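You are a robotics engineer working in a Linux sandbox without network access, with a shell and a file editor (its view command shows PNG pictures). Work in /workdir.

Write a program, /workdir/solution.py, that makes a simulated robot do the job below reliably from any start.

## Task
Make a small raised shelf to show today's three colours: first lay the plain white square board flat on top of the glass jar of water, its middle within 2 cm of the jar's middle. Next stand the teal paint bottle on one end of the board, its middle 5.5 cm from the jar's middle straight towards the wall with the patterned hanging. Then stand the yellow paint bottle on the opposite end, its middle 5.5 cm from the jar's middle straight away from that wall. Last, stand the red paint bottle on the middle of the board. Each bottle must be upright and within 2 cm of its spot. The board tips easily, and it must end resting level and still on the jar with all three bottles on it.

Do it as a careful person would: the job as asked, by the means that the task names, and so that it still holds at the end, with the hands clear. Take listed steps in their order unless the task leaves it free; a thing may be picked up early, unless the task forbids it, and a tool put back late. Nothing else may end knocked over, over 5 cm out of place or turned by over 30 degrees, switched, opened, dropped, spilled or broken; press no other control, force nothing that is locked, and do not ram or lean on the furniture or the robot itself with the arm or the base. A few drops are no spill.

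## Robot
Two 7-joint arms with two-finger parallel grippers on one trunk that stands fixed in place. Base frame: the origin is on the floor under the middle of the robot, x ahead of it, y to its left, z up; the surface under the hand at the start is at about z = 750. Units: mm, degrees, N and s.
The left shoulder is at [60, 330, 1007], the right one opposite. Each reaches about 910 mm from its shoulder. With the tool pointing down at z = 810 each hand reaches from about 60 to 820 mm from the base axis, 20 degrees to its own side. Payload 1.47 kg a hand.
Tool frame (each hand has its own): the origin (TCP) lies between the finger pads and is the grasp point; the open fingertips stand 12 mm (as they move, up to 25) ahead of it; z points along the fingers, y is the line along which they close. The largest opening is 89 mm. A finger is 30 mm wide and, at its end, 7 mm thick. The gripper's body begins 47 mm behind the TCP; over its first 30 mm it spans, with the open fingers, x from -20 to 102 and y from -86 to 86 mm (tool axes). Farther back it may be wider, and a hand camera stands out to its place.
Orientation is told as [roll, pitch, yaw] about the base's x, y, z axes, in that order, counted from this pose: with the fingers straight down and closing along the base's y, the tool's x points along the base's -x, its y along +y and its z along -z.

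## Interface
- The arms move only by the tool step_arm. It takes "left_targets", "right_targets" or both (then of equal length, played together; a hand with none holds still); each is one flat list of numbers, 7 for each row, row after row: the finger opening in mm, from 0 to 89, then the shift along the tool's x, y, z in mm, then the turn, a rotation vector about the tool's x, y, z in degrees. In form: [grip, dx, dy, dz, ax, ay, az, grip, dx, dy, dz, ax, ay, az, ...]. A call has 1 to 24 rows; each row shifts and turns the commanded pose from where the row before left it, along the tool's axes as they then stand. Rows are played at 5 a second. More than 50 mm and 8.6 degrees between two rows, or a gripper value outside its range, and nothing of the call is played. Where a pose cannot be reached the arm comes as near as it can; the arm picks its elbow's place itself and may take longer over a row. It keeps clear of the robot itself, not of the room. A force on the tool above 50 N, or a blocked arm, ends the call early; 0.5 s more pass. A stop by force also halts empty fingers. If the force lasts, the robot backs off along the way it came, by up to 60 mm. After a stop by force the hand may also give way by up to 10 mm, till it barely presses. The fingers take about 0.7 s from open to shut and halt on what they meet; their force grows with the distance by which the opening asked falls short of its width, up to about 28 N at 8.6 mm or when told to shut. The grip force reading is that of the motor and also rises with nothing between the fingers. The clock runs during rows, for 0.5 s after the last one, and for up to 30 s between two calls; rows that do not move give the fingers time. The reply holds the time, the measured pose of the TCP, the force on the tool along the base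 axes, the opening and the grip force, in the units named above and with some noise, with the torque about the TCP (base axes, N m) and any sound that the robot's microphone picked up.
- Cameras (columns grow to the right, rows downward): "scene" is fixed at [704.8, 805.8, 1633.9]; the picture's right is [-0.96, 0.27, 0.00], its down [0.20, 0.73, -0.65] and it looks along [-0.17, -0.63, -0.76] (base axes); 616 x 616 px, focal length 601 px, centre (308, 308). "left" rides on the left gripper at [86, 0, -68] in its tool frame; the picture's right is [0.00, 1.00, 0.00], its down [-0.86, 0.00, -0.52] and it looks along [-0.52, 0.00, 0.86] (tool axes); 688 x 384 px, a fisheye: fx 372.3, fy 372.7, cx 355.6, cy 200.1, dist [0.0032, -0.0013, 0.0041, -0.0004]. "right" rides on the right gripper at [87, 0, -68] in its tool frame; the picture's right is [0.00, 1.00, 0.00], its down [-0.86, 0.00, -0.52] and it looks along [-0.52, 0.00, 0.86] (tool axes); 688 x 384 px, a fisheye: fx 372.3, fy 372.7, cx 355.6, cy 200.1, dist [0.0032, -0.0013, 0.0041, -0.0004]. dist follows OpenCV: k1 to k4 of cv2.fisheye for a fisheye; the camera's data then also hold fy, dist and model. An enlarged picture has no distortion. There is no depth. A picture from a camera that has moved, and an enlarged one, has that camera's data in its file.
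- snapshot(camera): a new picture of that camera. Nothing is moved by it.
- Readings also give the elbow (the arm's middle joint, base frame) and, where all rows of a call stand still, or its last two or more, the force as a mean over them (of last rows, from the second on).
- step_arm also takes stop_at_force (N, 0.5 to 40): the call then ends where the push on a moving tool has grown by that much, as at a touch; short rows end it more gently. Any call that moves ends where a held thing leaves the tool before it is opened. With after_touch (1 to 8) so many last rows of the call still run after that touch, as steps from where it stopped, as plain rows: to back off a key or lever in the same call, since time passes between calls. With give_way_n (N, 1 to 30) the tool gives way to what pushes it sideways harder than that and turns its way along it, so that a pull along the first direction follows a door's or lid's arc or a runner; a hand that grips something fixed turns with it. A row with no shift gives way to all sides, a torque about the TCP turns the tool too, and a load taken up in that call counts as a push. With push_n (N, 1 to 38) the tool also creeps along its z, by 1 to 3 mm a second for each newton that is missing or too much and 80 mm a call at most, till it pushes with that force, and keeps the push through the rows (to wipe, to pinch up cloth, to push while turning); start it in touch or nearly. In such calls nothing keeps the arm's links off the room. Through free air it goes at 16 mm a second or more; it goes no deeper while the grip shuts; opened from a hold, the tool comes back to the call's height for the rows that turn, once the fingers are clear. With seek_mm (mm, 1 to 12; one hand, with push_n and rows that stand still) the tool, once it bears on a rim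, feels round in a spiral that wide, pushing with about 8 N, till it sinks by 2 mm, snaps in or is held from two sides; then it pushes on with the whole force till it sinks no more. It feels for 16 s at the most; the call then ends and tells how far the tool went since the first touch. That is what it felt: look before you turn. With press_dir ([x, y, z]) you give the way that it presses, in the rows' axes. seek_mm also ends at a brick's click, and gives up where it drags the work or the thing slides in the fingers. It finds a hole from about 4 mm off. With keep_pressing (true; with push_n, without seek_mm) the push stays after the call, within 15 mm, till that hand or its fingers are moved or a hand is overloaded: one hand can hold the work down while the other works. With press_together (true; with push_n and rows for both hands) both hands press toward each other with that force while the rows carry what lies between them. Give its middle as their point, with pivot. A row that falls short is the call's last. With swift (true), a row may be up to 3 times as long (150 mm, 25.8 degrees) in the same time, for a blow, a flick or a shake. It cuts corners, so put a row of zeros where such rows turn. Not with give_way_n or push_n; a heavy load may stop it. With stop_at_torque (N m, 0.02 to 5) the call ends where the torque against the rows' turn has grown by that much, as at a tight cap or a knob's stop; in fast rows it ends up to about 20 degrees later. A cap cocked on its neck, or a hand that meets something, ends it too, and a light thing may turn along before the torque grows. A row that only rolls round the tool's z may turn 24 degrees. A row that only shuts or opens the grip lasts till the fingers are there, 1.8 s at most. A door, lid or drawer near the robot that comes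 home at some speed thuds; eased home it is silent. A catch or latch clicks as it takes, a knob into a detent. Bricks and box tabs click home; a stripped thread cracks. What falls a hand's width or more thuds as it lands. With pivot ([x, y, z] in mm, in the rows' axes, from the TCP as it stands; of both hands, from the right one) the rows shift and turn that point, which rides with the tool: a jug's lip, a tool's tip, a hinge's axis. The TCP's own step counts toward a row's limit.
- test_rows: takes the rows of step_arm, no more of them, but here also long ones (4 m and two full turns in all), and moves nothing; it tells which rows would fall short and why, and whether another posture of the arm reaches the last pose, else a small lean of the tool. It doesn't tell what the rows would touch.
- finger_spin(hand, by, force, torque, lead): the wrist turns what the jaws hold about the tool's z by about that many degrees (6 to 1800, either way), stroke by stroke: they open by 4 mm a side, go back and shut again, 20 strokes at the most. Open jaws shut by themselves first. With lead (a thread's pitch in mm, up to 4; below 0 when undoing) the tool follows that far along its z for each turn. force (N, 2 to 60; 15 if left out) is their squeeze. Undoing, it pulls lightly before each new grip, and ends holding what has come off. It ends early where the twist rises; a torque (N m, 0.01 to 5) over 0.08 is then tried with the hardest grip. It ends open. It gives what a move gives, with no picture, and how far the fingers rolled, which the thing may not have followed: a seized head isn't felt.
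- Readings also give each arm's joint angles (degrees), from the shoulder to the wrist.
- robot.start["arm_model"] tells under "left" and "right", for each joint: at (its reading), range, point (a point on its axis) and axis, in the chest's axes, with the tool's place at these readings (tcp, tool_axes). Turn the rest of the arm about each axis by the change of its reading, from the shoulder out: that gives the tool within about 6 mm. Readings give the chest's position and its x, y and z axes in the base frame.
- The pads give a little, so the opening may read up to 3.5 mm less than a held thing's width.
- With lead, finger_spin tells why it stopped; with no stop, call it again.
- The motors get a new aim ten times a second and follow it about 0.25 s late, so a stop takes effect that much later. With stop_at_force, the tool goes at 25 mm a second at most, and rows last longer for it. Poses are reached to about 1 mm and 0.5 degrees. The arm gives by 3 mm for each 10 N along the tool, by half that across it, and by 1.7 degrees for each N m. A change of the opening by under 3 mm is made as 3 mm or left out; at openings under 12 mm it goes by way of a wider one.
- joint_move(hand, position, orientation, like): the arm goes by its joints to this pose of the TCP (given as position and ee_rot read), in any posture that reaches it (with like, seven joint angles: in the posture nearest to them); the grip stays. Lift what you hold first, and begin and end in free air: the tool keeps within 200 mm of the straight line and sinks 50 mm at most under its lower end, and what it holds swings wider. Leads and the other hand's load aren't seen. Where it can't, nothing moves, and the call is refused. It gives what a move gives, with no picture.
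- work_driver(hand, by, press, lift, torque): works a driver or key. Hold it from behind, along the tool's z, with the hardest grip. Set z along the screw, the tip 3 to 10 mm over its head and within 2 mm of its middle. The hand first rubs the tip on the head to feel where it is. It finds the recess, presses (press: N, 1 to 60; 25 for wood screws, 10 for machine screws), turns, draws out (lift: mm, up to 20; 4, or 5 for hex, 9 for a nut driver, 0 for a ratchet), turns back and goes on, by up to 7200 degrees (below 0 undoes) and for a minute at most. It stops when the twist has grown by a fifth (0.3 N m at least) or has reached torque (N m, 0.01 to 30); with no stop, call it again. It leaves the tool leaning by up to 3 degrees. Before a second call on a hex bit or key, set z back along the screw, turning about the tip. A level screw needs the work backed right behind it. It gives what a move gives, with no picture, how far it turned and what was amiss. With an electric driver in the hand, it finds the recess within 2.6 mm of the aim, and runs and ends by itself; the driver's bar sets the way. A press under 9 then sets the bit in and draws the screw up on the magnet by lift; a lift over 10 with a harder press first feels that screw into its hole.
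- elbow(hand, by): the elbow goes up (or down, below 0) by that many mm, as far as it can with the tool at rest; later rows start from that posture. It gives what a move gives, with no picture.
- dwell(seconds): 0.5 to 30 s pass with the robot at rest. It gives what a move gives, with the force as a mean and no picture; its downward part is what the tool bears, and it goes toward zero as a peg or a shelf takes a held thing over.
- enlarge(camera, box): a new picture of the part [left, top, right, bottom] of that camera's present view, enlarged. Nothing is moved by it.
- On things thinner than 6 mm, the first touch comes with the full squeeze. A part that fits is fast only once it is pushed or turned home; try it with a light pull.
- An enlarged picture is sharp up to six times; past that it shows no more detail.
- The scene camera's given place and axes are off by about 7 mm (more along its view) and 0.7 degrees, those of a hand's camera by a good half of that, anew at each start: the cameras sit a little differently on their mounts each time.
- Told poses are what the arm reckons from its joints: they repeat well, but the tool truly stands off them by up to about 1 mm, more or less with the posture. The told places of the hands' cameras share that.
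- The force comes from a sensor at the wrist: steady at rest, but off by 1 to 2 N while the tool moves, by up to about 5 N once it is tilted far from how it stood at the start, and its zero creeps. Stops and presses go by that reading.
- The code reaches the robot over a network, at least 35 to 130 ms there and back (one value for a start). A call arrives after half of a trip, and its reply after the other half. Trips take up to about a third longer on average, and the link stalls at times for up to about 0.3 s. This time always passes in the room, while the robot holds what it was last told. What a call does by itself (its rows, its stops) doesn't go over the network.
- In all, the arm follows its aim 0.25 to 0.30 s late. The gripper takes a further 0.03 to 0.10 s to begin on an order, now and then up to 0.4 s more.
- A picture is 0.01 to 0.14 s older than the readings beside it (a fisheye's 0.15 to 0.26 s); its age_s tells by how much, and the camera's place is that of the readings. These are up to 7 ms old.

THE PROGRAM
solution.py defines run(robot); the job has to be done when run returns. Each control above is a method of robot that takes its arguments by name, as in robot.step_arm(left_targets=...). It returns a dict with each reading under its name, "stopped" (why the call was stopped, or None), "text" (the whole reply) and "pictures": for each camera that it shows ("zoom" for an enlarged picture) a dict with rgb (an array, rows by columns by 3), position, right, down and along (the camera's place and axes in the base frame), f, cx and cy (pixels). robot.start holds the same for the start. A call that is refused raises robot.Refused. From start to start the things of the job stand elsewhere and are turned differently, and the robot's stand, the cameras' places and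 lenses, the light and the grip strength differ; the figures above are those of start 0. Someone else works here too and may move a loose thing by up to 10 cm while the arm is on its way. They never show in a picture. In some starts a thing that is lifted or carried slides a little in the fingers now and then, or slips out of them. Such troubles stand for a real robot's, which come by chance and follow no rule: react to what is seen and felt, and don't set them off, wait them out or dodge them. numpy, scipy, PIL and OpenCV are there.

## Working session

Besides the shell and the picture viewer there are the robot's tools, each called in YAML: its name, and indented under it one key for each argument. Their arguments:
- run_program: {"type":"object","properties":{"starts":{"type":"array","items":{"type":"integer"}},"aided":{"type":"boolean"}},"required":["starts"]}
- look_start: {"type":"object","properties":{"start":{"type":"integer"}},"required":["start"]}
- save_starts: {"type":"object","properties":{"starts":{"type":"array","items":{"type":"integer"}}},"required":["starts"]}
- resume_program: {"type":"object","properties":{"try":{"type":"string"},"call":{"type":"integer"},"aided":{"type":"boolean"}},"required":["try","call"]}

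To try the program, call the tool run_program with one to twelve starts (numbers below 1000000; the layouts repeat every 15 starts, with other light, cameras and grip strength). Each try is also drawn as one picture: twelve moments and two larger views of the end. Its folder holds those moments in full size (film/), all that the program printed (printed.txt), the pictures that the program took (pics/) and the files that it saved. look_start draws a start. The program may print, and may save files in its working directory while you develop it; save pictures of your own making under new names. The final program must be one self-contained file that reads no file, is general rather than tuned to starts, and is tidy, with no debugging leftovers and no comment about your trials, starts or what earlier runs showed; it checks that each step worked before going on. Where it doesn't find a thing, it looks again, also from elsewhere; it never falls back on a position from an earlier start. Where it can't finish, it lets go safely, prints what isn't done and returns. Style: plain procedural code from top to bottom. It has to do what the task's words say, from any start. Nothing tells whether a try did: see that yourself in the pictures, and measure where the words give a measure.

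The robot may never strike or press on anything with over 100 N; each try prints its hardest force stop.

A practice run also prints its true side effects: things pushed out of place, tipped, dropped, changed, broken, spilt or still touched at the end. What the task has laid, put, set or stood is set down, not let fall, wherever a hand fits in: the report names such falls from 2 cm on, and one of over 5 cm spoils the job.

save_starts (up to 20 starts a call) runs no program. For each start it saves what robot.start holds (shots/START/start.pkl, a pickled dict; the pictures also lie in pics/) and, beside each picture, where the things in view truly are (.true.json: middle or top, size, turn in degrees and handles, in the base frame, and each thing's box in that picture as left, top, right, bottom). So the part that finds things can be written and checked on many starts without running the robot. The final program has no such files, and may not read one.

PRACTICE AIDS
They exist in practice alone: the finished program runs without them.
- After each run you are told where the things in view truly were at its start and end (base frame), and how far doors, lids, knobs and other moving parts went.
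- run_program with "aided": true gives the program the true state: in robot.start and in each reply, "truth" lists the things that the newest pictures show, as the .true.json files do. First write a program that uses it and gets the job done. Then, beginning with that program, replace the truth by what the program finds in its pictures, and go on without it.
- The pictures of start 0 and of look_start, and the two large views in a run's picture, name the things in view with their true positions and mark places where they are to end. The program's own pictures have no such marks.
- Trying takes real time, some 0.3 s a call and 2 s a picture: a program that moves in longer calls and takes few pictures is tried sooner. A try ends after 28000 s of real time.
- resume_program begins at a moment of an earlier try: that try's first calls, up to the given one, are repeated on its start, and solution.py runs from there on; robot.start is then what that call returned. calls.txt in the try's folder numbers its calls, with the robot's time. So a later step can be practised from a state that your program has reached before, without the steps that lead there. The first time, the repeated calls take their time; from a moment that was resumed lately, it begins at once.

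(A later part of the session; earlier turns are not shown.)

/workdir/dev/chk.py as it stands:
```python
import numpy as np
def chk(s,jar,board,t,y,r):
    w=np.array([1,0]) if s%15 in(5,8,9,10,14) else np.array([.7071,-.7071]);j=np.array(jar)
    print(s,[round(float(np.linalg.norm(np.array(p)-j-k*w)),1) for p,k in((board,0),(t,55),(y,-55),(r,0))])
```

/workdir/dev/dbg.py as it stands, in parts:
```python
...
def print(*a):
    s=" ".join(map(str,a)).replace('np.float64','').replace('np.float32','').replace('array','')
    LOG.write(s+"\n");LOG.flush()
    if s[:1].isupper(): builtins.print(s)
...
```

View /workdir/runs/036_start55663/film.png

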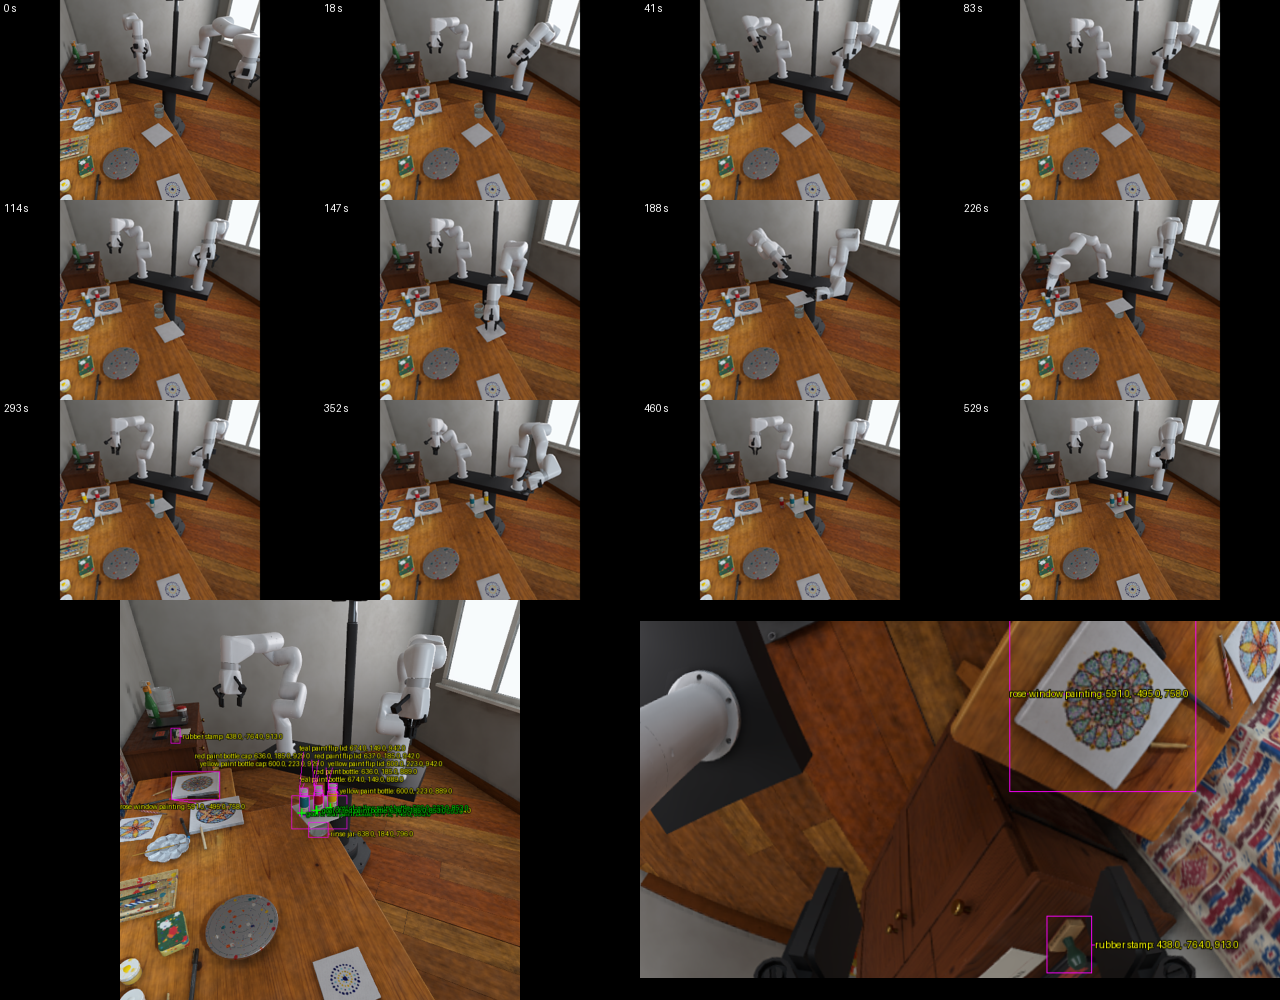

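run_program:
  starts: [57885,58996,60107,61218,62329,63440,64551]

```text
start 57885: the program ran to its end; ended at 503 s after 245 calls; force stops 0; side effects: none; picture: runs/037_start57885/film.png
truly, at the start (base frame, mm): practice canvas board middle [873.0, 203.0, 752.0], turned -141.0 degrees; rinse jar middle [802.0, 31.0, 796.0], turned -135.0 degrees; teal paint bottle middle [784.0, -330.0, 793.0], turned 143.0 degrees; yellow paint bottle middle [762.0, -397.0, 793.0], turned -178.0 degrees; red paint bottle middle [688.0, -324.0, 793.0], turned 111.0 degrees; red paint flip lid middle [688.0, -323.0, 845.0], turned to -0.0 degrees (shut 0.0, open 150.0); red paint bottle cap middle [688.0, -324.0, 832.0], turned 111.0 degrees; orange-tipped pen middle [655.0, -314.0, 755.0], turned 119.0 degrees; rose window painting middle [591.0, -424.0, 758.0], turned -138.0 degrees; orange-tipped pen cap middle [683.0, -361.0, 755.0], turned 119.0 degrees; butterfly painting middle [732.0, -170.0, 758.0], turned -135.0 degrees; teal paint flip lid middle [784.0, -329.0, 845.0], turned to -0.0 degrees (shut 0.0, open 150.0); teal paint bottle cap middle [784.0, -330.0, 832.0], turned 143.0 degrees; yellow paint flip lid middle [762.0, -396.0, 845.0], turned to -0.0 degrees (shut 0.0, open 150.0); yellow paint bottle cap middle [762.0, -397.0, 832.0], turned -178.0 degrees; blue-tipped pen cap middle [829.0, -260.0, 755.0], turned 60.0 degrees
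truly, at the end (base frame, mm): practice canvas board middle [799.0, 35.0, 844.0], turned -161.0 degrees; rinse jar middle [802.0, 31.0, 796.0], turned -135.0 degrees; teal paint bottle middle [837.0, -6.0, 889.0], turned -157.0 degrees; yellow paint bottle middle [763.0, 67.0, 889.0], turned 137.0 degrees; red paint bottle middle [800.0, 33.0, 889.0], turned 126.0 degrees; rubber stamp middle [439.0, -693.0, 913.0], turned -125.0 degrees; mount-board title card middle [336.0, -760.0, 881.0], turned -139.0 degrees; rose window painting middle [591.0, -424.0, 758.0], turned -138.0 degrees
truly, parts that move: red paint flip lid turns from 0 (shut) to 150 (open) degrees: -0 at the start, -0 to -0 on the way, 0 at the end; teal paint flip lid turns from 0 (shut) to 150 (open) degrees: -0 at the start, -0 to -0 on the way, -0 at the end; yellow paint flip lid turns from 0 (shut) to 150 (open) degrees: -0 at the start, -0 to -0 on the way, -0 at the end; tool drawer slides from 0 (shut) to 300 (open) mm: 0 at the start, 0 to 0 on the way, 0 at the end; wheel head turns from 0 (shut) to 360 (open) degrees: -0 at the start, -0 to -0 on the way, -0 at the end
The shelf stands.

start 58996: the program ran to its end; ended at 406 s after 207 calls; force stops 0; side effects: none; picture: runs/037_start58996/film.png
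truly, at the start (base frame, mm): practice canvas board middle [798.0, 200.0, 752.0], turned -167.0 degrees; rinse jar middle [638.0, 103.0, 796.0], turned -135.0 degrees; teal paint bottle middle [819.0, -294.0, 793.0], turned 143.0 degrees; yellow paint bottle middle [798.0, -361.0, 793.0], turned -178.0 degrees; red paint bottle middle [723.0, -288.0, 793.0], turned 111.0 degrees; red paint flip lid middle [724.0, -288.0, 845.0], turned to -0.0 degrees (shut 0.0, open 150.0); red paint bottle cap middle [723.0, -288.0, 832.0], turned 111.0 degrees; rose window painting middle [627.0, -388.0, 758.0], turned -138.0 degrees; orange-tipped pen middle [690.0, -278.0, 755.0], turned 119.0 degrees
truly, at the end (base frame, mm): practice canvas board middle [636.0, 105.0, 844.0], turned 156.0 degrees; rinse jar middle [638.0, 103.0, 796.0], turned -135.0 degrees; teal paint bottle middle [672.0, 68.0, 889.0], turned -112.0 degrees; yellow paint bottle middle [599.0, 142.0, 889.0], turned 138.0 degrees; red paint bottle middle [639.0, 108.0, 889.0], turned 124.0 degrees; rubber stamp middle [474.0, -658.0, 913.0], turned -125.0 degrees; mount-board title card middle [371.0, -725.0, 881.0], turned -139.0 degrees; yellow paint flip lid middle [599.0, 142.0, 942.0], turned to -0.0 degrees (shut 0.0, open 150.0); yellow paint bottle cap middle [599.0, 142.0, 929.0], turned 138.0 degrees; ink pad lid middle [463.0, -788.0, 894.0], turned to -0.0 degrees (shut 0.0, open 175.0); rose window painting middle [627.0, -388.0, 758.0], turned -138.0 degrees; ink pad middle [463.0, -788.0, 886.0], turned -135.0 degrees; red paint flip lid middle [640.0, 109.0, 942.0], turned to 0.0 degrees (shut 0.0, open 150.0)
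truly, parts that move: red paint flip lid turns from 0 (shut) to 150 (open) degrees: -0 at the start, -0 to -0 on the way, 0 at the end; ink pad lid turns from 0 (shut) to 175 (open) degrees: -0 at the start, -0 to -0 on the way, -0 at the end; teal paint flip lid turns from 0 (shut) to 150 (open) degrees: -0 at the start, -0 to -0 on the way, -0 at the end; yellow paint flip lid turns from 0 (shut) to 150 (open) degrees: -0 at the start, -0 to -0 on the way, -0 at the end; tool drawer slides from 0 (shut) to 300 (open) mm: 0 at the start, 0 to 0 on the way, 0 at the end; wheel head turns from 0 (shut) to 360 (open) degrees: -0 at the start, -0 to -0 on the way, -0 at the end
The shelf stands.

start 60107: the program ran to its end; ended at 410 s after 209 calls; force stops 0; side effects: none; picture: runs/037_start60107/film.png
truly, at the start (base frame, mm): practice canvas board middle [740.0, 192.0, 752.0], turned 57.0 degrees; rinse jar middle [557.0, 139.0, 796.0], turned -135.0 degrees; teal paint bottle middle [784.0, -330.0, 793.0], turned 143.0 degrees; yellow paint bottle middle [762.0, -397.0, 793.0], turned -178.0 degrees; red paint bottle middle [688.0, -324.0, 793.0], turned 111.0 degrees; red paint flip lid middle [688.0, -323.0, 845.0], turned to -0.0 degrees (shut 0.0, open 150.0); red paint bottle cap middle [688.0, -324.0, 832.0], turned 111.0 degrees; orange-tipped pen middle [655.0, -314.0, 755.0], turned 119.0 degrees; rose window painting middle [591.0, -424.0, 758.0], turned -138.0 degrees; yellow paint flip lid middle [762.0, -396.0, 845.0], turned to -0.0 degrees (shut 0.0, open 150.0); teal paint flip lid middle [784.0, -329.0, 845.0], turned to -0.0 degrees (shut 0.0, open 150.0); orange-tipped pen cap middle [683.0, -361.0, 755.0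], turned 119.0 degrees; yellow paint bottle cap middle [762.0, -397.0, 832.0], turned -178.0 degrees; teal paint bottle cap middle [784.0, -330.0, 832.0], turned 143.0 degrees; butterfly painting middle [732.0, -170.0, 758.0], turned -135.0 degrees; short dotting tool middle [709.0, -526.0, 754.0], turned -17.0 degrees
truly, at the end (base frame, mm): practice canvas board middle [554.0, 141.0, 844.0], turned 48.0 degrees; rinse jar middle [557.0, 139.0, 796.0], turned -135.0 degrees; teal paint bottle middle [590.0, 104.0, 889.0], turned -100.0 degrees; yellow paint bottle middle [518.0, 176.0, 889.0], turned 138.0 degrees; red paint bottle middle [549.0, 138.0, 889.0], turned -85.0 degrees; yellow paint flip lid middle [518.0, 176.0, 942.0], turned to -0.0 degrees (shut 0.0, open 150.0); yellow paint bottle cap middle [518.0, 176.0, 929.0], turned 138.0 degrees; rubber stamp middle [439.0, -693.0, 913.0], turned -125.0 degrees; red paint flip lid middle [549.0, 138.0, 942.0], turned to 0.0 degrees (shut 0.0, open 150.0); red paint bottle cap middle [549.0, 138.0, 929.0], turned -85.0 degrees; mount-board title card middle [336.0, -760.0, 881.0], turned -139.0 degrees; rose window painting middle [591.0, -424.0, 758.0], turned -138.0 degrees; teal paint flip lid middle [590.0, 103.0, 942.0], turned to -0.0 degrees (shut 0.0, open 150.0); teal paint bottle cap middle [590.0, 104.0, 929.0], turned -100.0 degrees
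truly, parts that move: red paint flip lid turns from 0 (shut) to 150 (open) degrees: -0 at the start, -0 to -0 on the way, 0 at the end; yellow paint flip lid turns from 0 (shut) to 150 (open) degrees: -0 at the start, -0 to -0 on the way, -0 at the end; teal paint flip lid turns from 0 (shut) to 150 (open) degrees: -0 at the start, -0 to -0 on the way, -0 at the end; tool drawer slides from 0 (shut) to 300 (open) mm: 0 at the start, 0 to 0 on the way, 0 at the end; wheel head turns from 0 (shut) to 360 (open) degrees: -0 at the start, -0 to -0 on the way, -0 at the end
The shelf stands.

start 61218: the program ran to its end; ended at 397 s after 207 calls; force stops 0; side effects: none; picture: runs/037_start61218/film.png
truly, at the start (base frame, mm): practice canvas board middle [817.0, 366.0, 752.0], turned 141.0 degrees; rinse jar middle [575.0, 180.0, 796.0], turned -135.0 degrees; teal paint bottle middle [819.0, -294.0, 793.0], turned 143.0 degrees; yellow paint bottle middle [798.0, -361.0, 793.0], turned -178.0 degrees; red paint bottle middle [723.0, -288.0, 793.0], turned 111.0 degrees; red paint flip lid middle [724.0, -288.0, 845.0], turned to -0.0 degrees (shut 0.0, open 150.0); red paint bottle cap middle [723.0, -288.0, 832.0], turned 111.0 degrees; orange-tipped pen middle [690.0, -278.0, 755.0], turned 119.0 degrees; teal paint flip lid middle [819.0, -294.0, 845.0], turned to -0.0 degrees (shut 0.0, open 150.0); yellow paint flip lid middle [797.0, -361.0, 845.0], turned to -0.0 degrees (shut 0.0, open 150.0); rose window painting middle [627.0, -388.0, 758.0], turned -138.0 degrees; teal paint bottle cap middle [819.0, -294.0, 832.0], turned 143.0 degrees; yellow paint bottle cap middle [798.0, -361.0, 832.0], turned -178.0 degrees;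 orange-tipped pen cap middle [719.0, -326.0, 755.0], turned 119.0 degrees; butterfly painting middle [767.0, -134.0, 758.0], turned -135.0 degrees; blue-tipped pen cap middle [865.0, -224.0, 755.0], turned 60.0 degrees
truly, at the end (base frame, mm): practice canvas board middle [571.0, 181.0, 844.0], turned 153.0 degrees; rinse jar middle [575.0, 180.0, 796.0], turned -135.0 degrees; teal paint bottle middle [609.0, 144.0, 889.0], turned -112.0 degrees; yellow paint bottle middle [540.0, 219.0, 889.0], turned 154.0 degrees; red paint bottle middle [572.0, 181.0, 889.0], turned -100.0 degrees; yellow paint flip lid middle [540.0, 219.0, 942.0], turned to -0.0 degrees (shut 0.0, open 150.0); yellow paint bottle cap middle [540.0, 219.0, 929.0], turned 154.0 degrees; rubber stamp middle [474.0, -658.0, 913.0], turned -125.0 degrees; red paint flip lid middle [572.0, 181.0, 942.0], turned to 0.0 degrees (shut 0.0, open 150.0); red paint bottle cap middle [572.0, 181.0, 929.0], turned -100.0 degrees; mount-board title card middle [371.0, -725.0, 881.0], turned -139.0 degrees; teal paint flip lid middle [609.0, 143.0, 942.0], turned to -0.0 degrees (shut 0.0, open 150.0); teal paint bottle cap middle [609.0, 144.0, 929.0], turned -112.0 degrees; ink pad lid middle [463.0, -788.0, 894.0], turned to -0.0 degrees (shut 0.0, open 175.0); rose window painting middle [627.0, -388.0, 758.0], turned -138.0 degrees; ink pad middle [463.0, -788.0, 886.0], turned -135.0 degrees
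truly, parts that move: red paint flip lid turns from 0 (shut) to 150 (open) degrees: -0 at the start, -0 to -0 on the way, 0 at the end; teal paint flip lid turns from 0 (shut) to 150 (open) degrees: -0 at the start, -0 to -0 on the way, -0 at the end; yellow paint flip lid turns from 0 (shut) to 150 (open) degrees: -0 at the start, -0 to -0 on the way, -0 at the end; ink pad lid turns from 0 (shut) to 175 (open) degrees: -0 at the start, -0 to -0 on the way, -0 at the end; tool drawer slides from 0 (shut) to 300 (open) mm: 0 at the start, 0 to 0 on the way, 0 at the end; wheel head turns from 0 (shut) to 360 (open) degrees: -0 at the start, -0 to -0 on the way, -0 at the end
The shelf stands.

start 62329: the program ran to its end; ended at 540 s after 273 calls; force stops 0; side effects: none; picture: runs/037_start62329/film.png
truly, at the start (base frame, mm): practice canvas board middle [706.0, 172.0, 752.0], turned -16.0 degrees; rinse jar middle [744.0, -32.0, 796.0], turned -135.0 degrees; teal paint bottle middle [749.0, -365.0, 793.0], turned 143.0 degrees; yellow paint bottle middle [727.0, -432.0, 793.0], turned -178.0 degrees; red paint bottle middle [653.0, -359.0, 793.0], turned 111.0 degrees; red paint flip lid middle [653.0, -359.0, 845.0], turned to -0.0 degrees (shut 0.0, open 150.0); red paint bottle cap middle [653.0, -359.0, 832.0], turned 111.0 degrees; orange-tipped pen middle [620.0, -349.0, 755.0], turned 119.0 degrees; rose window painting middle [556.0, -459.0, 758.0], turned -138.0 degrees; butterfly painting middle [696.0, -205.0, 758.0], turned -135.0 degrees; teal paint flip lid middle [748.0, -365.0, 845.0], turned to -0.0 degrees (shut 0.0, open 150.0); orange-tipped pen cap middle [648.0, -397.0, 755.0], turned 119.0 degrees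; teal paint bottle cap middle [749.0, -365.0, 832.0], turned 143.0 degrees
truly, at the end (base frame, mm): practice canvas board middle [738.0, -32.0, 844.0], turned -16.0 degrees; rinse jar middle [744.0, -32.0, 796.0], turned -135.0 degrees; teal paint bottle middle [783.0, -74.0, 889.0], turned -157.0 degrees; yellow paint bottle middle [705.0, 2.0, 889.0], turned 137.0 degrees; red paint bottle middle [744.0, -34.0, 889.0], turned 170.0 degrees; rubber stamp middle [403.0, -728.0, 913.0], turned -125.0 degrees; rose window painting middle [556.0, -459.0, 758.0], turned -138.0 degrees; mount-board title card middle [301.0, -795.0, 881.0], turned -139.0 degrees; orange-tipped pen middle [620.0, -349.0, 755.0], turned 119.0 degrees; orange-tipped pen cap middle [648.0, -397.0, 755.0], turned 119.0 degrees
truly, parts that move: red paint flip lid turns from 0 (shut) to 150 (open) degrees: -0 at the start, -0 to 0.2 on the way, 0 at the end; teal paint flip lid turns from 0 (shut) to 150 (open) degrees: -0 at the start, -0 to -0 on the way, -0 at the end; yellow paint flip lid turns from 0 (shut) to 150 (open) degrees: -0 at the start, -0 to -0 on the way, -0 at the end; tool drawer slides from 0 (shut) to 300 (open) mm: 0 at the start, 0 to 0 on the way, 0 at the end; wheel head turns from 0 (shut) to 360 (open) degrees: -0 at the start, -0 to -0 on the way, -0 at the end
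The shelf stands.

start 63440: the program ran to its end; ended at 421 s after 210 calls; force stops 0; side effects: none; picture: runs/037_start63440/film.png
truly, at the start (base frame, mm): practice canvas board middle [428.0, 342.0, 752.0], turned 38.0 degrees; rinse jar middle [600.0, 83.0, 796.0], turned -90.0 degrees; teal paint bottle middle [837.0, -329.0, 793.0], turned -172.0 degrees; yellow paint bottle middle [869.0, -392.0, 793.0], turned -133.0 degrees; red paint bottle middle [765.0, -393.0, 793.0], turned 156.0 degrees; butterfly painting middle [687.0, -253.0, 758.0], turned -90.0 degrees; wheel head middle [635.0, 320.0, 789.0], turned to -0.0 degrees (shut 0.0, open 360.0); red paint flip lid middle [765.0, -392.0, 845.0], turned to -0.0 degrees (shut 0.0, open 150.0); red paint bottle cap middle [765.0, -393.0, 832.0], turned 156.0 degrees; banding wheel middle [635.0, 320.0, 765.0], turned -90.0 degrees; long dotting tool middle [739.0, -111.0, 764.0], turned -83.0 degrees; orange-tipped pen middle [735.0, -409.0, 755.0], turned 164.0 degrees; teal paint flip lid middle [837.0, -329.0, 845.0], turned to -0.0 degrees (shut 0.0, open 150.0); teal paint bottle cap middle [837.0, -329.0, 832.0], turned -172.0 degrees; blue-tipped pen middle [807.0, -194.0, 755.0], turned 105.0 degrees; blue-tipped pen cap middle [820.0, -247.0, 755.0], turned 105.0 degrees
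truly, at the end (base frame, mm): practice canvas board middle [595.0, 85.0, 844.0], turned 22.0 degrees; rinse jar middle [600.0, 83.0, 796.0], turned -90.0 degrees; teal paint bottle middle [648.0, 83.0, 889.0], turned -158.0 degrees; yellow paint bottle middle [544.0, 85.0, 889.0], turned -120.0 degrees; red paint bottle middle [595.0, 85.0, 889.0], turned -146.0 degrees; half-done ring painting middle [430.0, 510.0, 752.0], turned -90.0 degrees; yellow paint flip lid middle [543.0, 85.0, 942.0], turned to -0.0 degrees (shut 0.0, open 150.0); yellow paint bottle cap middle [544.0, 85.0, 929.0], turned -120.0 degrees; wheel head middle [635.0, 320.0, 789.0], turned to -0.0 degrees (shut 0.0, open 360.0); red paint flip lid middle [595.0, 85.0, 942.0], turned to -0.0 degrees (shut 0.0, open 150.0); red paint bottle cap middle [595.0, 85.0, 929.0], turned -146.0 degrees
truly, parts that move: wheel head turns from 0 (shut) to 360 (open) degrees: -0 at the start, -0 to -0 on the way, -0 at the end; red paint flip lid turns from 0 (shut) to 150 (open) degrees: -0 at the start, -0 to -0 on the way, -0 at the end; teal paint flip lid turns from 0 (shut) to 150 (open) degrees: -0 at the start, -0 to -0 on the way, -0 at the end; gesso pump slides from 0 (shut) to 13 (open) mm: -0 at the start, -0 to -0 on the way, -0 at the end; yellow paint flip lid turns from 0 (shut) to 150 (open) degrees: -0 at the start, -0 to -0 on the way, -0 at the end
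The shelf stands.

start 64551: the program ran to its end; ended at 396 s after 208 calls; force stops 0; side effects: none; picture: runs/037_start64551/film.png
truly, at the start (base frame, mm): practice canvas board middle [716.0, 267.0, 752.0], turned 44.0 degrees; rinse jar middle [709.0, 7.0, 796.0], turned -135.0 degrees; teal paint bottle middle [784.0, -400.0, 793.0], turned 143.0 degrees; yellow paint bottle middle [762.0, -467.0, 793.0], turned -178.0 degrees; red paint bottle middle [688.0, -394.0, 793.0], turned 111.0 degrees; red paint flip lid middle [688.0, -394.0, 845.0], turned to -0.0 degrees (shut 0.0, open 150.0); red paint bottle cap middle [688.0, -394.0, 832.0], turned 111.0 degrees; orange-tipped pen middle [655.0, -384.0, 755.0], turned 119.0 degrees; rose window painting middle [591.0, -495.0, 758.0], turned -138.0 degrees; butterfly painting middle [732.0, -240.0, 758.0], turned -135.0 degrees; orange-tipped pen cap middle [683.0, -432.0, 755.0], turned 119.0 degrees; teal paint flip lid middle [784.0, -400.0, 845.0], turned to -0.0 degrees (shut 0.0, open 150.0)
truly, at the end (base frame, mm): practice canvas board middle [705.0, 10.0, 844.0], turned 43.0 degrees; rinse jar middle [709.0, 7.0, 796.0], turned -135.0 degrees; teal paint bottle middle [743.0, -29.0, 889.0], turned -171.0 degrees; yellow paint bottle middle [671.0, 44.0, 889.0], turned -149.0 degrees; red paint bottle middle [709.0, 8.0, 889.0], turned 125.0 degrees; rubber stamp middle [439.0, -764.0, 913.0], turned -125.0 degrees; rose window painting middle [591.0, -495.0, 758.0], turned -138.0 degrees
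truly, parts that move: red paint flip lid turns from 0 (shut) to 150 (open) degrees: -0 at the start, -0 to -0 on the way, 0 at the end; teal paint flip lid turns from 0 (shut) to 150 (open) degrees: -0 at the start, -0 to -0 on the way, -0 at the end; yellow paint flip lid turns from 0 (shut) to 150 (open) degrees: -0 at the start, -0 to -0 on the way, -0 at the end; tool drawer slides from 0 (shut) to 300 (open) mm: 0 at the start, 0 to 0 on the way, 0 at the end; wheel head turns from 0 (shut) to 360 (open) degrees: -0 at the start, -0 to -0 on the way, -0 at the end
The shelf stands.
```

```bash
cd /workdir && python3 - <<'E'
exec(open('/workdir/dev/chk.py').read())
chk(57885,(802,31),(799,35),(837,-6),(763,67),(800,33))
chk(58996,(638,103),(636,105),(672,68),(599,142),(639,108))
chk(60107,(557,139),(554,141),(590,104),(518,176),(549,138))
chk(61218,(575,180),(571,181),(609,144),(540,219),(572,181))
chk(62329,(744,-32),(738,-32),(783,-74),(705,2),(744,-34))
chk(63440,(600,83),(595,85),(648,83),(544,85),(595,85))
chk(64551,(709,7),(705,10),(743,-29),(671,44),(709,8))
E
sed -n '88,280p' runs/037_start62329/calls.txt | awk '{printf "%s:%s:%s ", $1,$2,substr($4,1,4)}' | fold -w 200
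```

```text
57885 [5.0, 4.3, 2.9, 2.8]
58996 [2.8, 6.2, 0.2, 5.1]
60107 [3.6, 7.1, 1.9, 8.1]
61218 [4.1, 5.7, 3.9, 3.2]
62329 [6.0, 3.1, 4.9, 2.0]
63440 [5.4, 7.0, 2.2, 5.4]
64551 [5.0, 5.7, 2.1, 1.0]
88:158.0:step 89:159.6:step 90:160.6:dwel 91:160.7:enla 92:161.0:snap 93:161.2:snap 94:165.3:join 95:167.5:join 96:172.3:step 97:175.4:join 98:175.5:test 99:176.6:dwel 100:176.6:snap 101:180.1:step 10
2:181.2:dwel 103:181.2:snap 104:184.4:step 105:186.4:step 106:188.6:step 107:190.5:test 108:193.8:step 109:197.5:join 110:199.1:step 111:200.2:dwel 112:200.2:enla 113:200.5:snap 114:200.7:snap 115:205
.8:step 116:206.8:dwel 117:206.9:enla 118:207.2:snap 119:207.4:snap 120:211.9:step 121:213.7:step 122:215.2:step 123:216.2:step 124:218.6:step 125:221.1:step 126:222.9:step 127:225.4:join 128:228.5:jo
in 129:231.2:join 130:232.3:dwel 131:232.3:enla 132:232.6:snap 133:236.2:join 134:243.3:step 135:246.0:join 136:246.1:test 137:247.1:dwel 138:247.2:snap 139:251.1:step 140:252.1:dwel 141:252.2:snap 14
2:255.3:step 143:257.3:step 144:259.5:step 145:262.0:test 146:266.6:step 147:269.9:join 148:271.0:dwel 149:271.0:enla 150:271.3:snap 151:271.5:snap 152:281.8:step 153:282.9:dwel 154:282.9:enla 155:283
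.2:snap 156:283.3:snap 157:288.3:step 158:290.3:step 159:292.3:step 160:293.3:step 161:295.1:step 162:297.7:step 163:299.5:step 164:302.0:join 165:304.9:join 166:307.7:join 167:308.8:dwel 168:308.8:en
la 169:309.1:snap 170:313.1:join 171:331.3:step 172:333.9:join 173:334.0:test 174:335.0:dwel 175:335.1:snap 176:337.8:step 177:338.9:dwel 178:338.9:snap 179:342.1:step 180:344.3:step 181:345.7:step 18
2:348.1:test 183:352.2:step 184:355.1:join 185:356.1:dwel 186:356.2:enla 187:356.5:snap 188:356.7:snap 189:366.0:step 190:367.0:dwel 191:367.1:enla 192:367.4:snap 193:367.6:snap 194:373.4:step 195:376
.0:join 196:377.8:test 197:379.4:step 198:382.4:join 199:383.4:dwel 200:383.5:enla 201:383.8:snap 202:384.0:snap 203:393.5:step 204:394.5:dwel 205:394.6:enla 206:394.8:snap 207:395.0:snap 208:400.8:st
ep 209:403.4:join 210:405.2:test 211:408.0:step 212:410.9:join 213:412.0:dwel 214:412.1:enla 215:412.3:snap 216:412.6:snap 217:424.6:step 218:425.6:dwel 219:425.7:enla 220:426.0:snap 221:426.2:snap 22
2:430.4:step 223:432.4:step 224:433.8:step 225:434.8:step 226:436.8:step 227:439.4:step 228:441.1:step 229:443.6:join 230:445.9:join 231:448.4:join 232:449.5:dwel 233:449.6:enla 234:449.9:snap 235:452
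.5:join 236:472.4:step 237:474.5:join 238:474.6:test 239:475.6:dwel 240:475.7:snap 241:478.0:step 242:479.1:dwel 243:479.1:snap 244:482.3:step 245:484.6:step 246:486.0:step 247:488.7:test 248:491.7:st
ep 249:493.9:join 250:495.3:step 251:496.4:dwel 252:496.4:enla 253:496.7:snap 254:496.9:snap 255:507.3:step 256:508.3:dwel 257:508.4:enla 258:508.6:snap 259:508.8:snap 260:514.6:step 261:516.5:step 26
2:517.9:step 263:518.8:step 264:520.6:step 265:523.2:step 266:525.0:step 267:527.4:join 268:529.4:join 269:533.0:join 270:534.0:dwel 271:534.1:enla 272:534.3:snap 273:539.5:join 
```

View /workdir/runs/037_start62329/film.png

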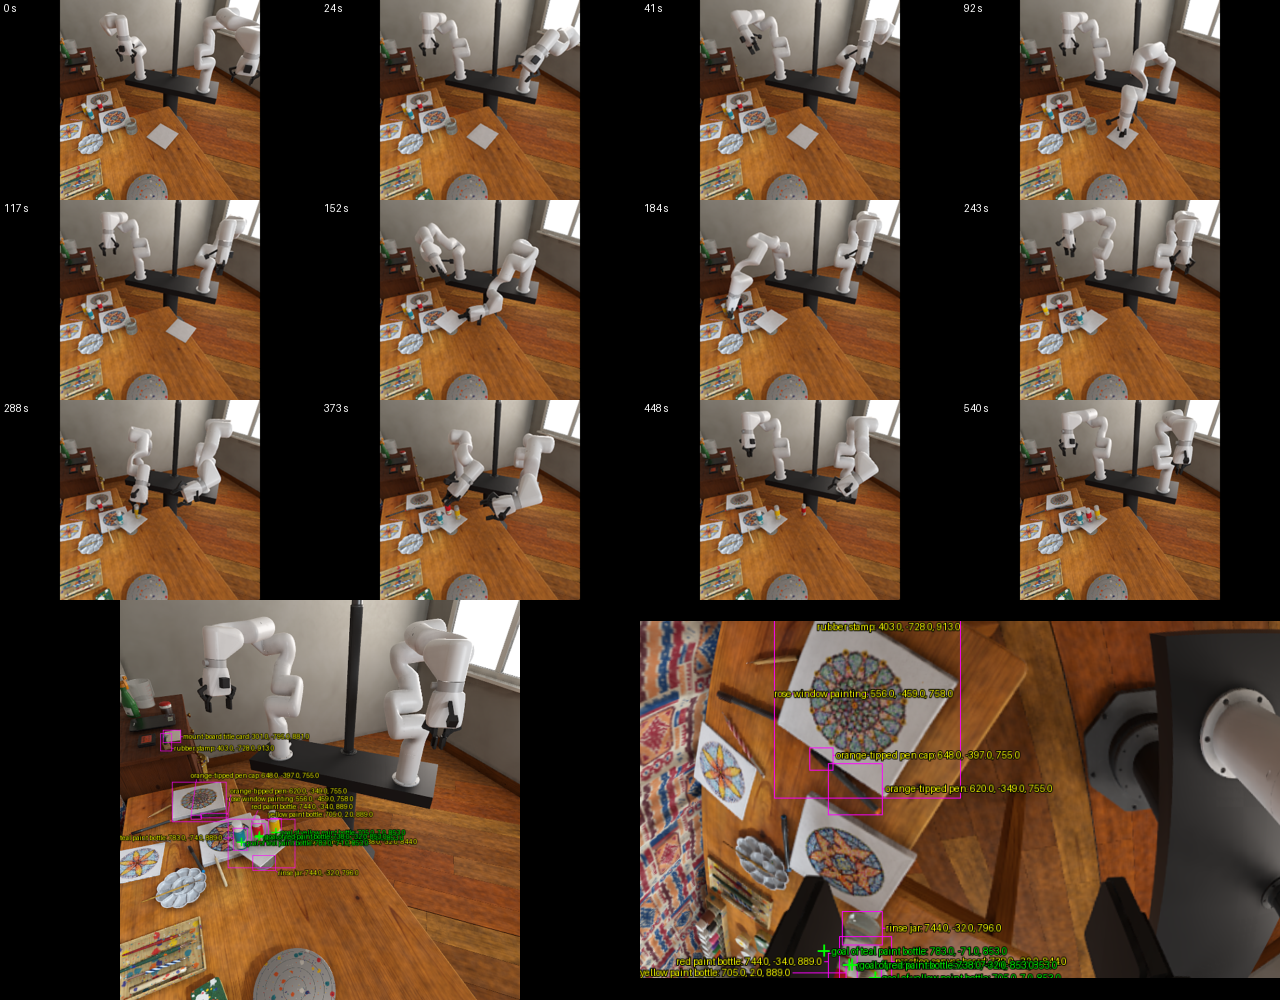

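View /workdir/runs/036_start50108/film.png

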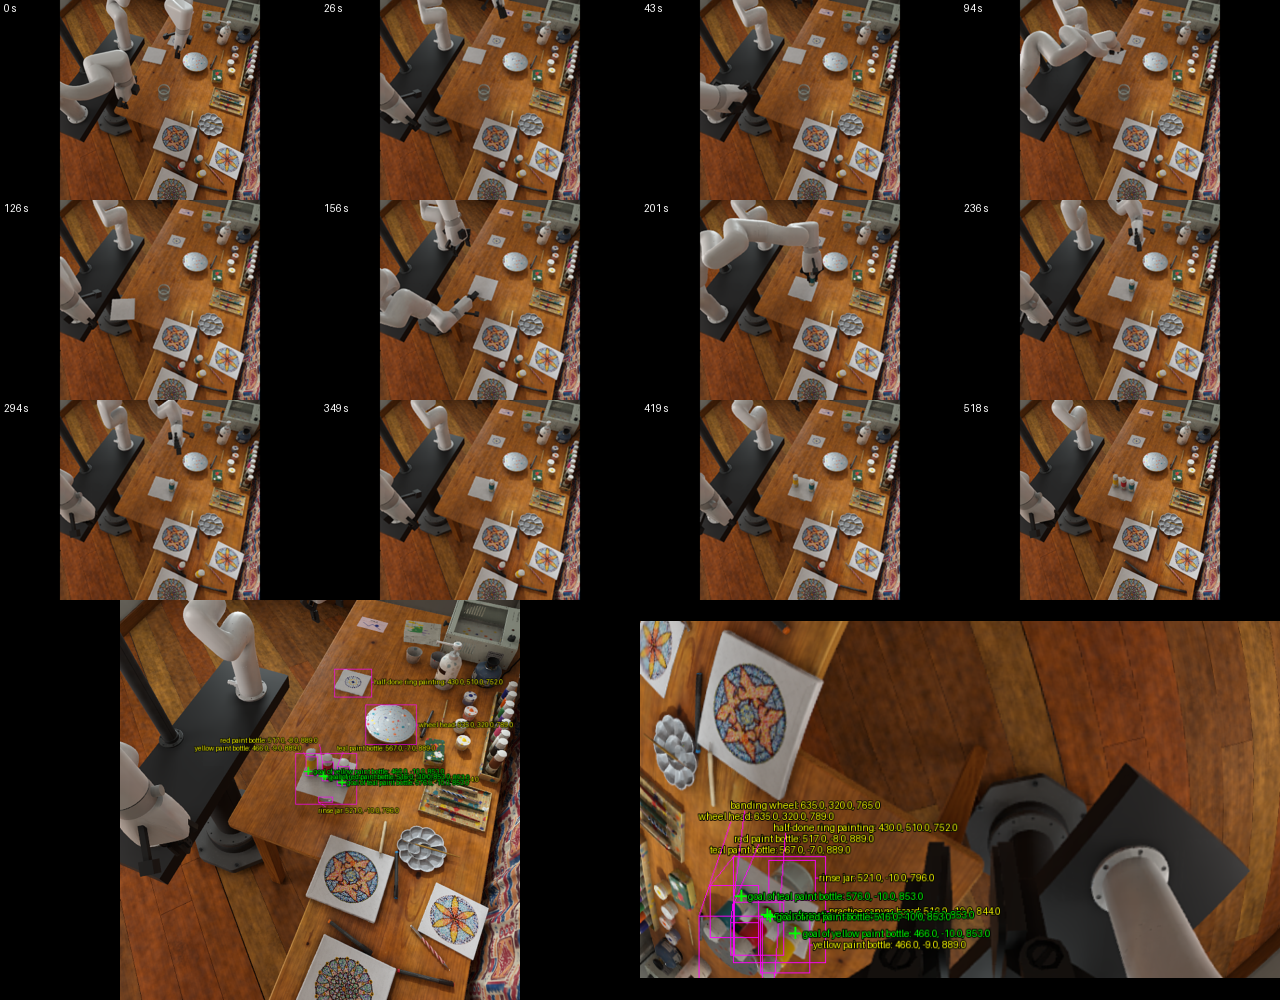

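```bash
cd /workdir && md5sum solution.py dev/final_v7.py runs/036_start48997/solution.py runs/037_start64551/solution.py; python3 -m pyflakes solution.py; grep -n 'open(\|pickle\|truth\|DBG\|dbg\|sleep' solution.py; grep -n 'print(' solution.py; grep -n '^ *#' solution.py | grep -v -- '-----'; python3 - <<'E'
import ast,re
s=open('/workdir/solution.py').read()
for n in ast.parse(s).body:
    names=[n.name] if isinstance(n,(ast.FunctionDef,ast.ClassDef)) else [x.id for t in getattr(n,'targets',[]) for x in ast.walk(t) if isinstance(x,ast.Name)]
    for k in names:
        if len(re.findall(r'\b'+k+r'\b',s))<2: print('unused',k)
E
cat runs/03[67]_*/printed.txt | sort | uniq -c
```

```text
ee3d7b48565c8f4e01b473787bd1a8be  solution.py
ee3d7b48565c8f4e01b473787bd1a8be  dev/final_v7.py
ee3d7b48565c8f4e01b473787bd1a8be  runs/036_start48997/solution.py
ee3d7b48565c8f4e01b473787bd1a8be  runs/037_start64551/solution.py
1153:            print(f"Looking again: {trouble}.")
1829:            print(f"While putting down: {trouble}.")
1847:                print("The shelf stands.")
1859:                print(f"Trying again: {trouble}.")
1864:        print(f"Giving up: {trouble}.")
1865:    print("Not done: " + ", ".join(name for name in SPOTS if name in steps + steps_left()) + ".")
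28:# How far from the jar's middle, towards the wall, each thing belongs.
30:# The teal bottle stands alone at first. These few millimetres keep the board well from tipping then.
259:# The robot does not keep exactly to the planned way when it goes by its joints, so such ways get this much more room.
759:# Parts of a bottle: radius, lower end, upper end, and whether it is a solid rather than a band.
1427:# Grips on a standing bottle: the height on it, how far ahead of the TCP the pads take it, and a cost.
1429:# Grips on a lying bottle: the height on it, whether the fingers point to the cap or to the foot, and a cost.
1431:# A bottle that has slid to the very fingertips hangs this far below the TCP.
1433:# The height of a bottle's foot while it passes from hand to hand.
unused run
     15 The shelf stands.
      1 Trying again: the way to the yellow bottle was not found.
      1 Trying again: the yellow bottle slipped out of the fingers.
python3.13: No module named pyflakes
```

```bash
cd /workdir && for d in runs/*_start1{05,06,07,08,09,10,11,12,13,14}; do echo "$d: $(tr '\n' '|' < $d/printed.txt | cut -c1-250)"; done; echo; for d in runs/0{19,20,21,22,23,28}_*; do echo "$d: $(tr '\n' '|' < $d/printed.txt | cut -c1-200)"; done | grep -v ': The shelf stands.|$'
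```

```text
runs/014_start105: The shelf stands.|
runs/014_start106: The shelf stands.|
runs/015_start107: The shelf stands.|
runs/015_start108: Trying again: the way to the red bottle was not found.|The shelf stands.|
runs/015_start109: The shelf stands.|
runs/014_start110: The shelf stands.|
runs/015_start111: The shelf stands.|
runs/015_start112: The shelf stands.|
runs/014_start113: The shelf stands.|
runs/015_start114: The shelf stands.|

runs/019_start11209: ['arm_model', 'chest axes', 'chest position', 'clock', 'every row is in reach', 'left_ee_rot']|now [739.0, -29.9, 1002.0] [('yellow', [706.0, 6.0, 889.0], 0), ('red pa', [741.0, -30.0, 949.0], 2)]|
runs/020_start11209: ['arm_model', 'chest axes', 'chest position', 'clock', 'left_ee_rot', 'left_elbow']|now [514.5, 110.6, 1073.9] [('yellow', [616.0, 107.0, 765.0], 92), ('red pa', [520.0, 110.0, 1021.0], 2)]|
runs/021_start11209: FORCED no room yellow|FORCED no room red|The shelf stands.|
runs/021_start19: FORCED no room yellow|FORCED no room red|The shelf stands.|
runs/021_start42: FORCED no room yellow|FORCED no room red|The shelf stands.|
runs/021_start8: FORCED no room yellow|FORCED no room red|The shelf stands.|
runs/022_start20104: Trying again: the yellow bottle slipped out of the fingers.|The shelf stands.|
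runs/022_start22326: Trying again: the teal bottle slipped out of the fingers.|Trying again: the red bottle slipped out of the fingers.|The shelf stands.|
runs/023_start31214: Trying again: the jar was not found.|Trying again: the red bottle was not found.|Looking again: the red bottle was not found.|Looking again: the red bottle was not found.|Looking again: the red bottle
runs/023_start33436: Trying again: the teal bottle slipped out of the fingers.|The shelf stands.|
runs/028_start47886: Trying again: the yellow bottle was not found.|Looking again: the yellow bottle was not found.|Looking again: the yellow bottle was not found.|Looking again: the yellow bottle was not found.|Giving up
```

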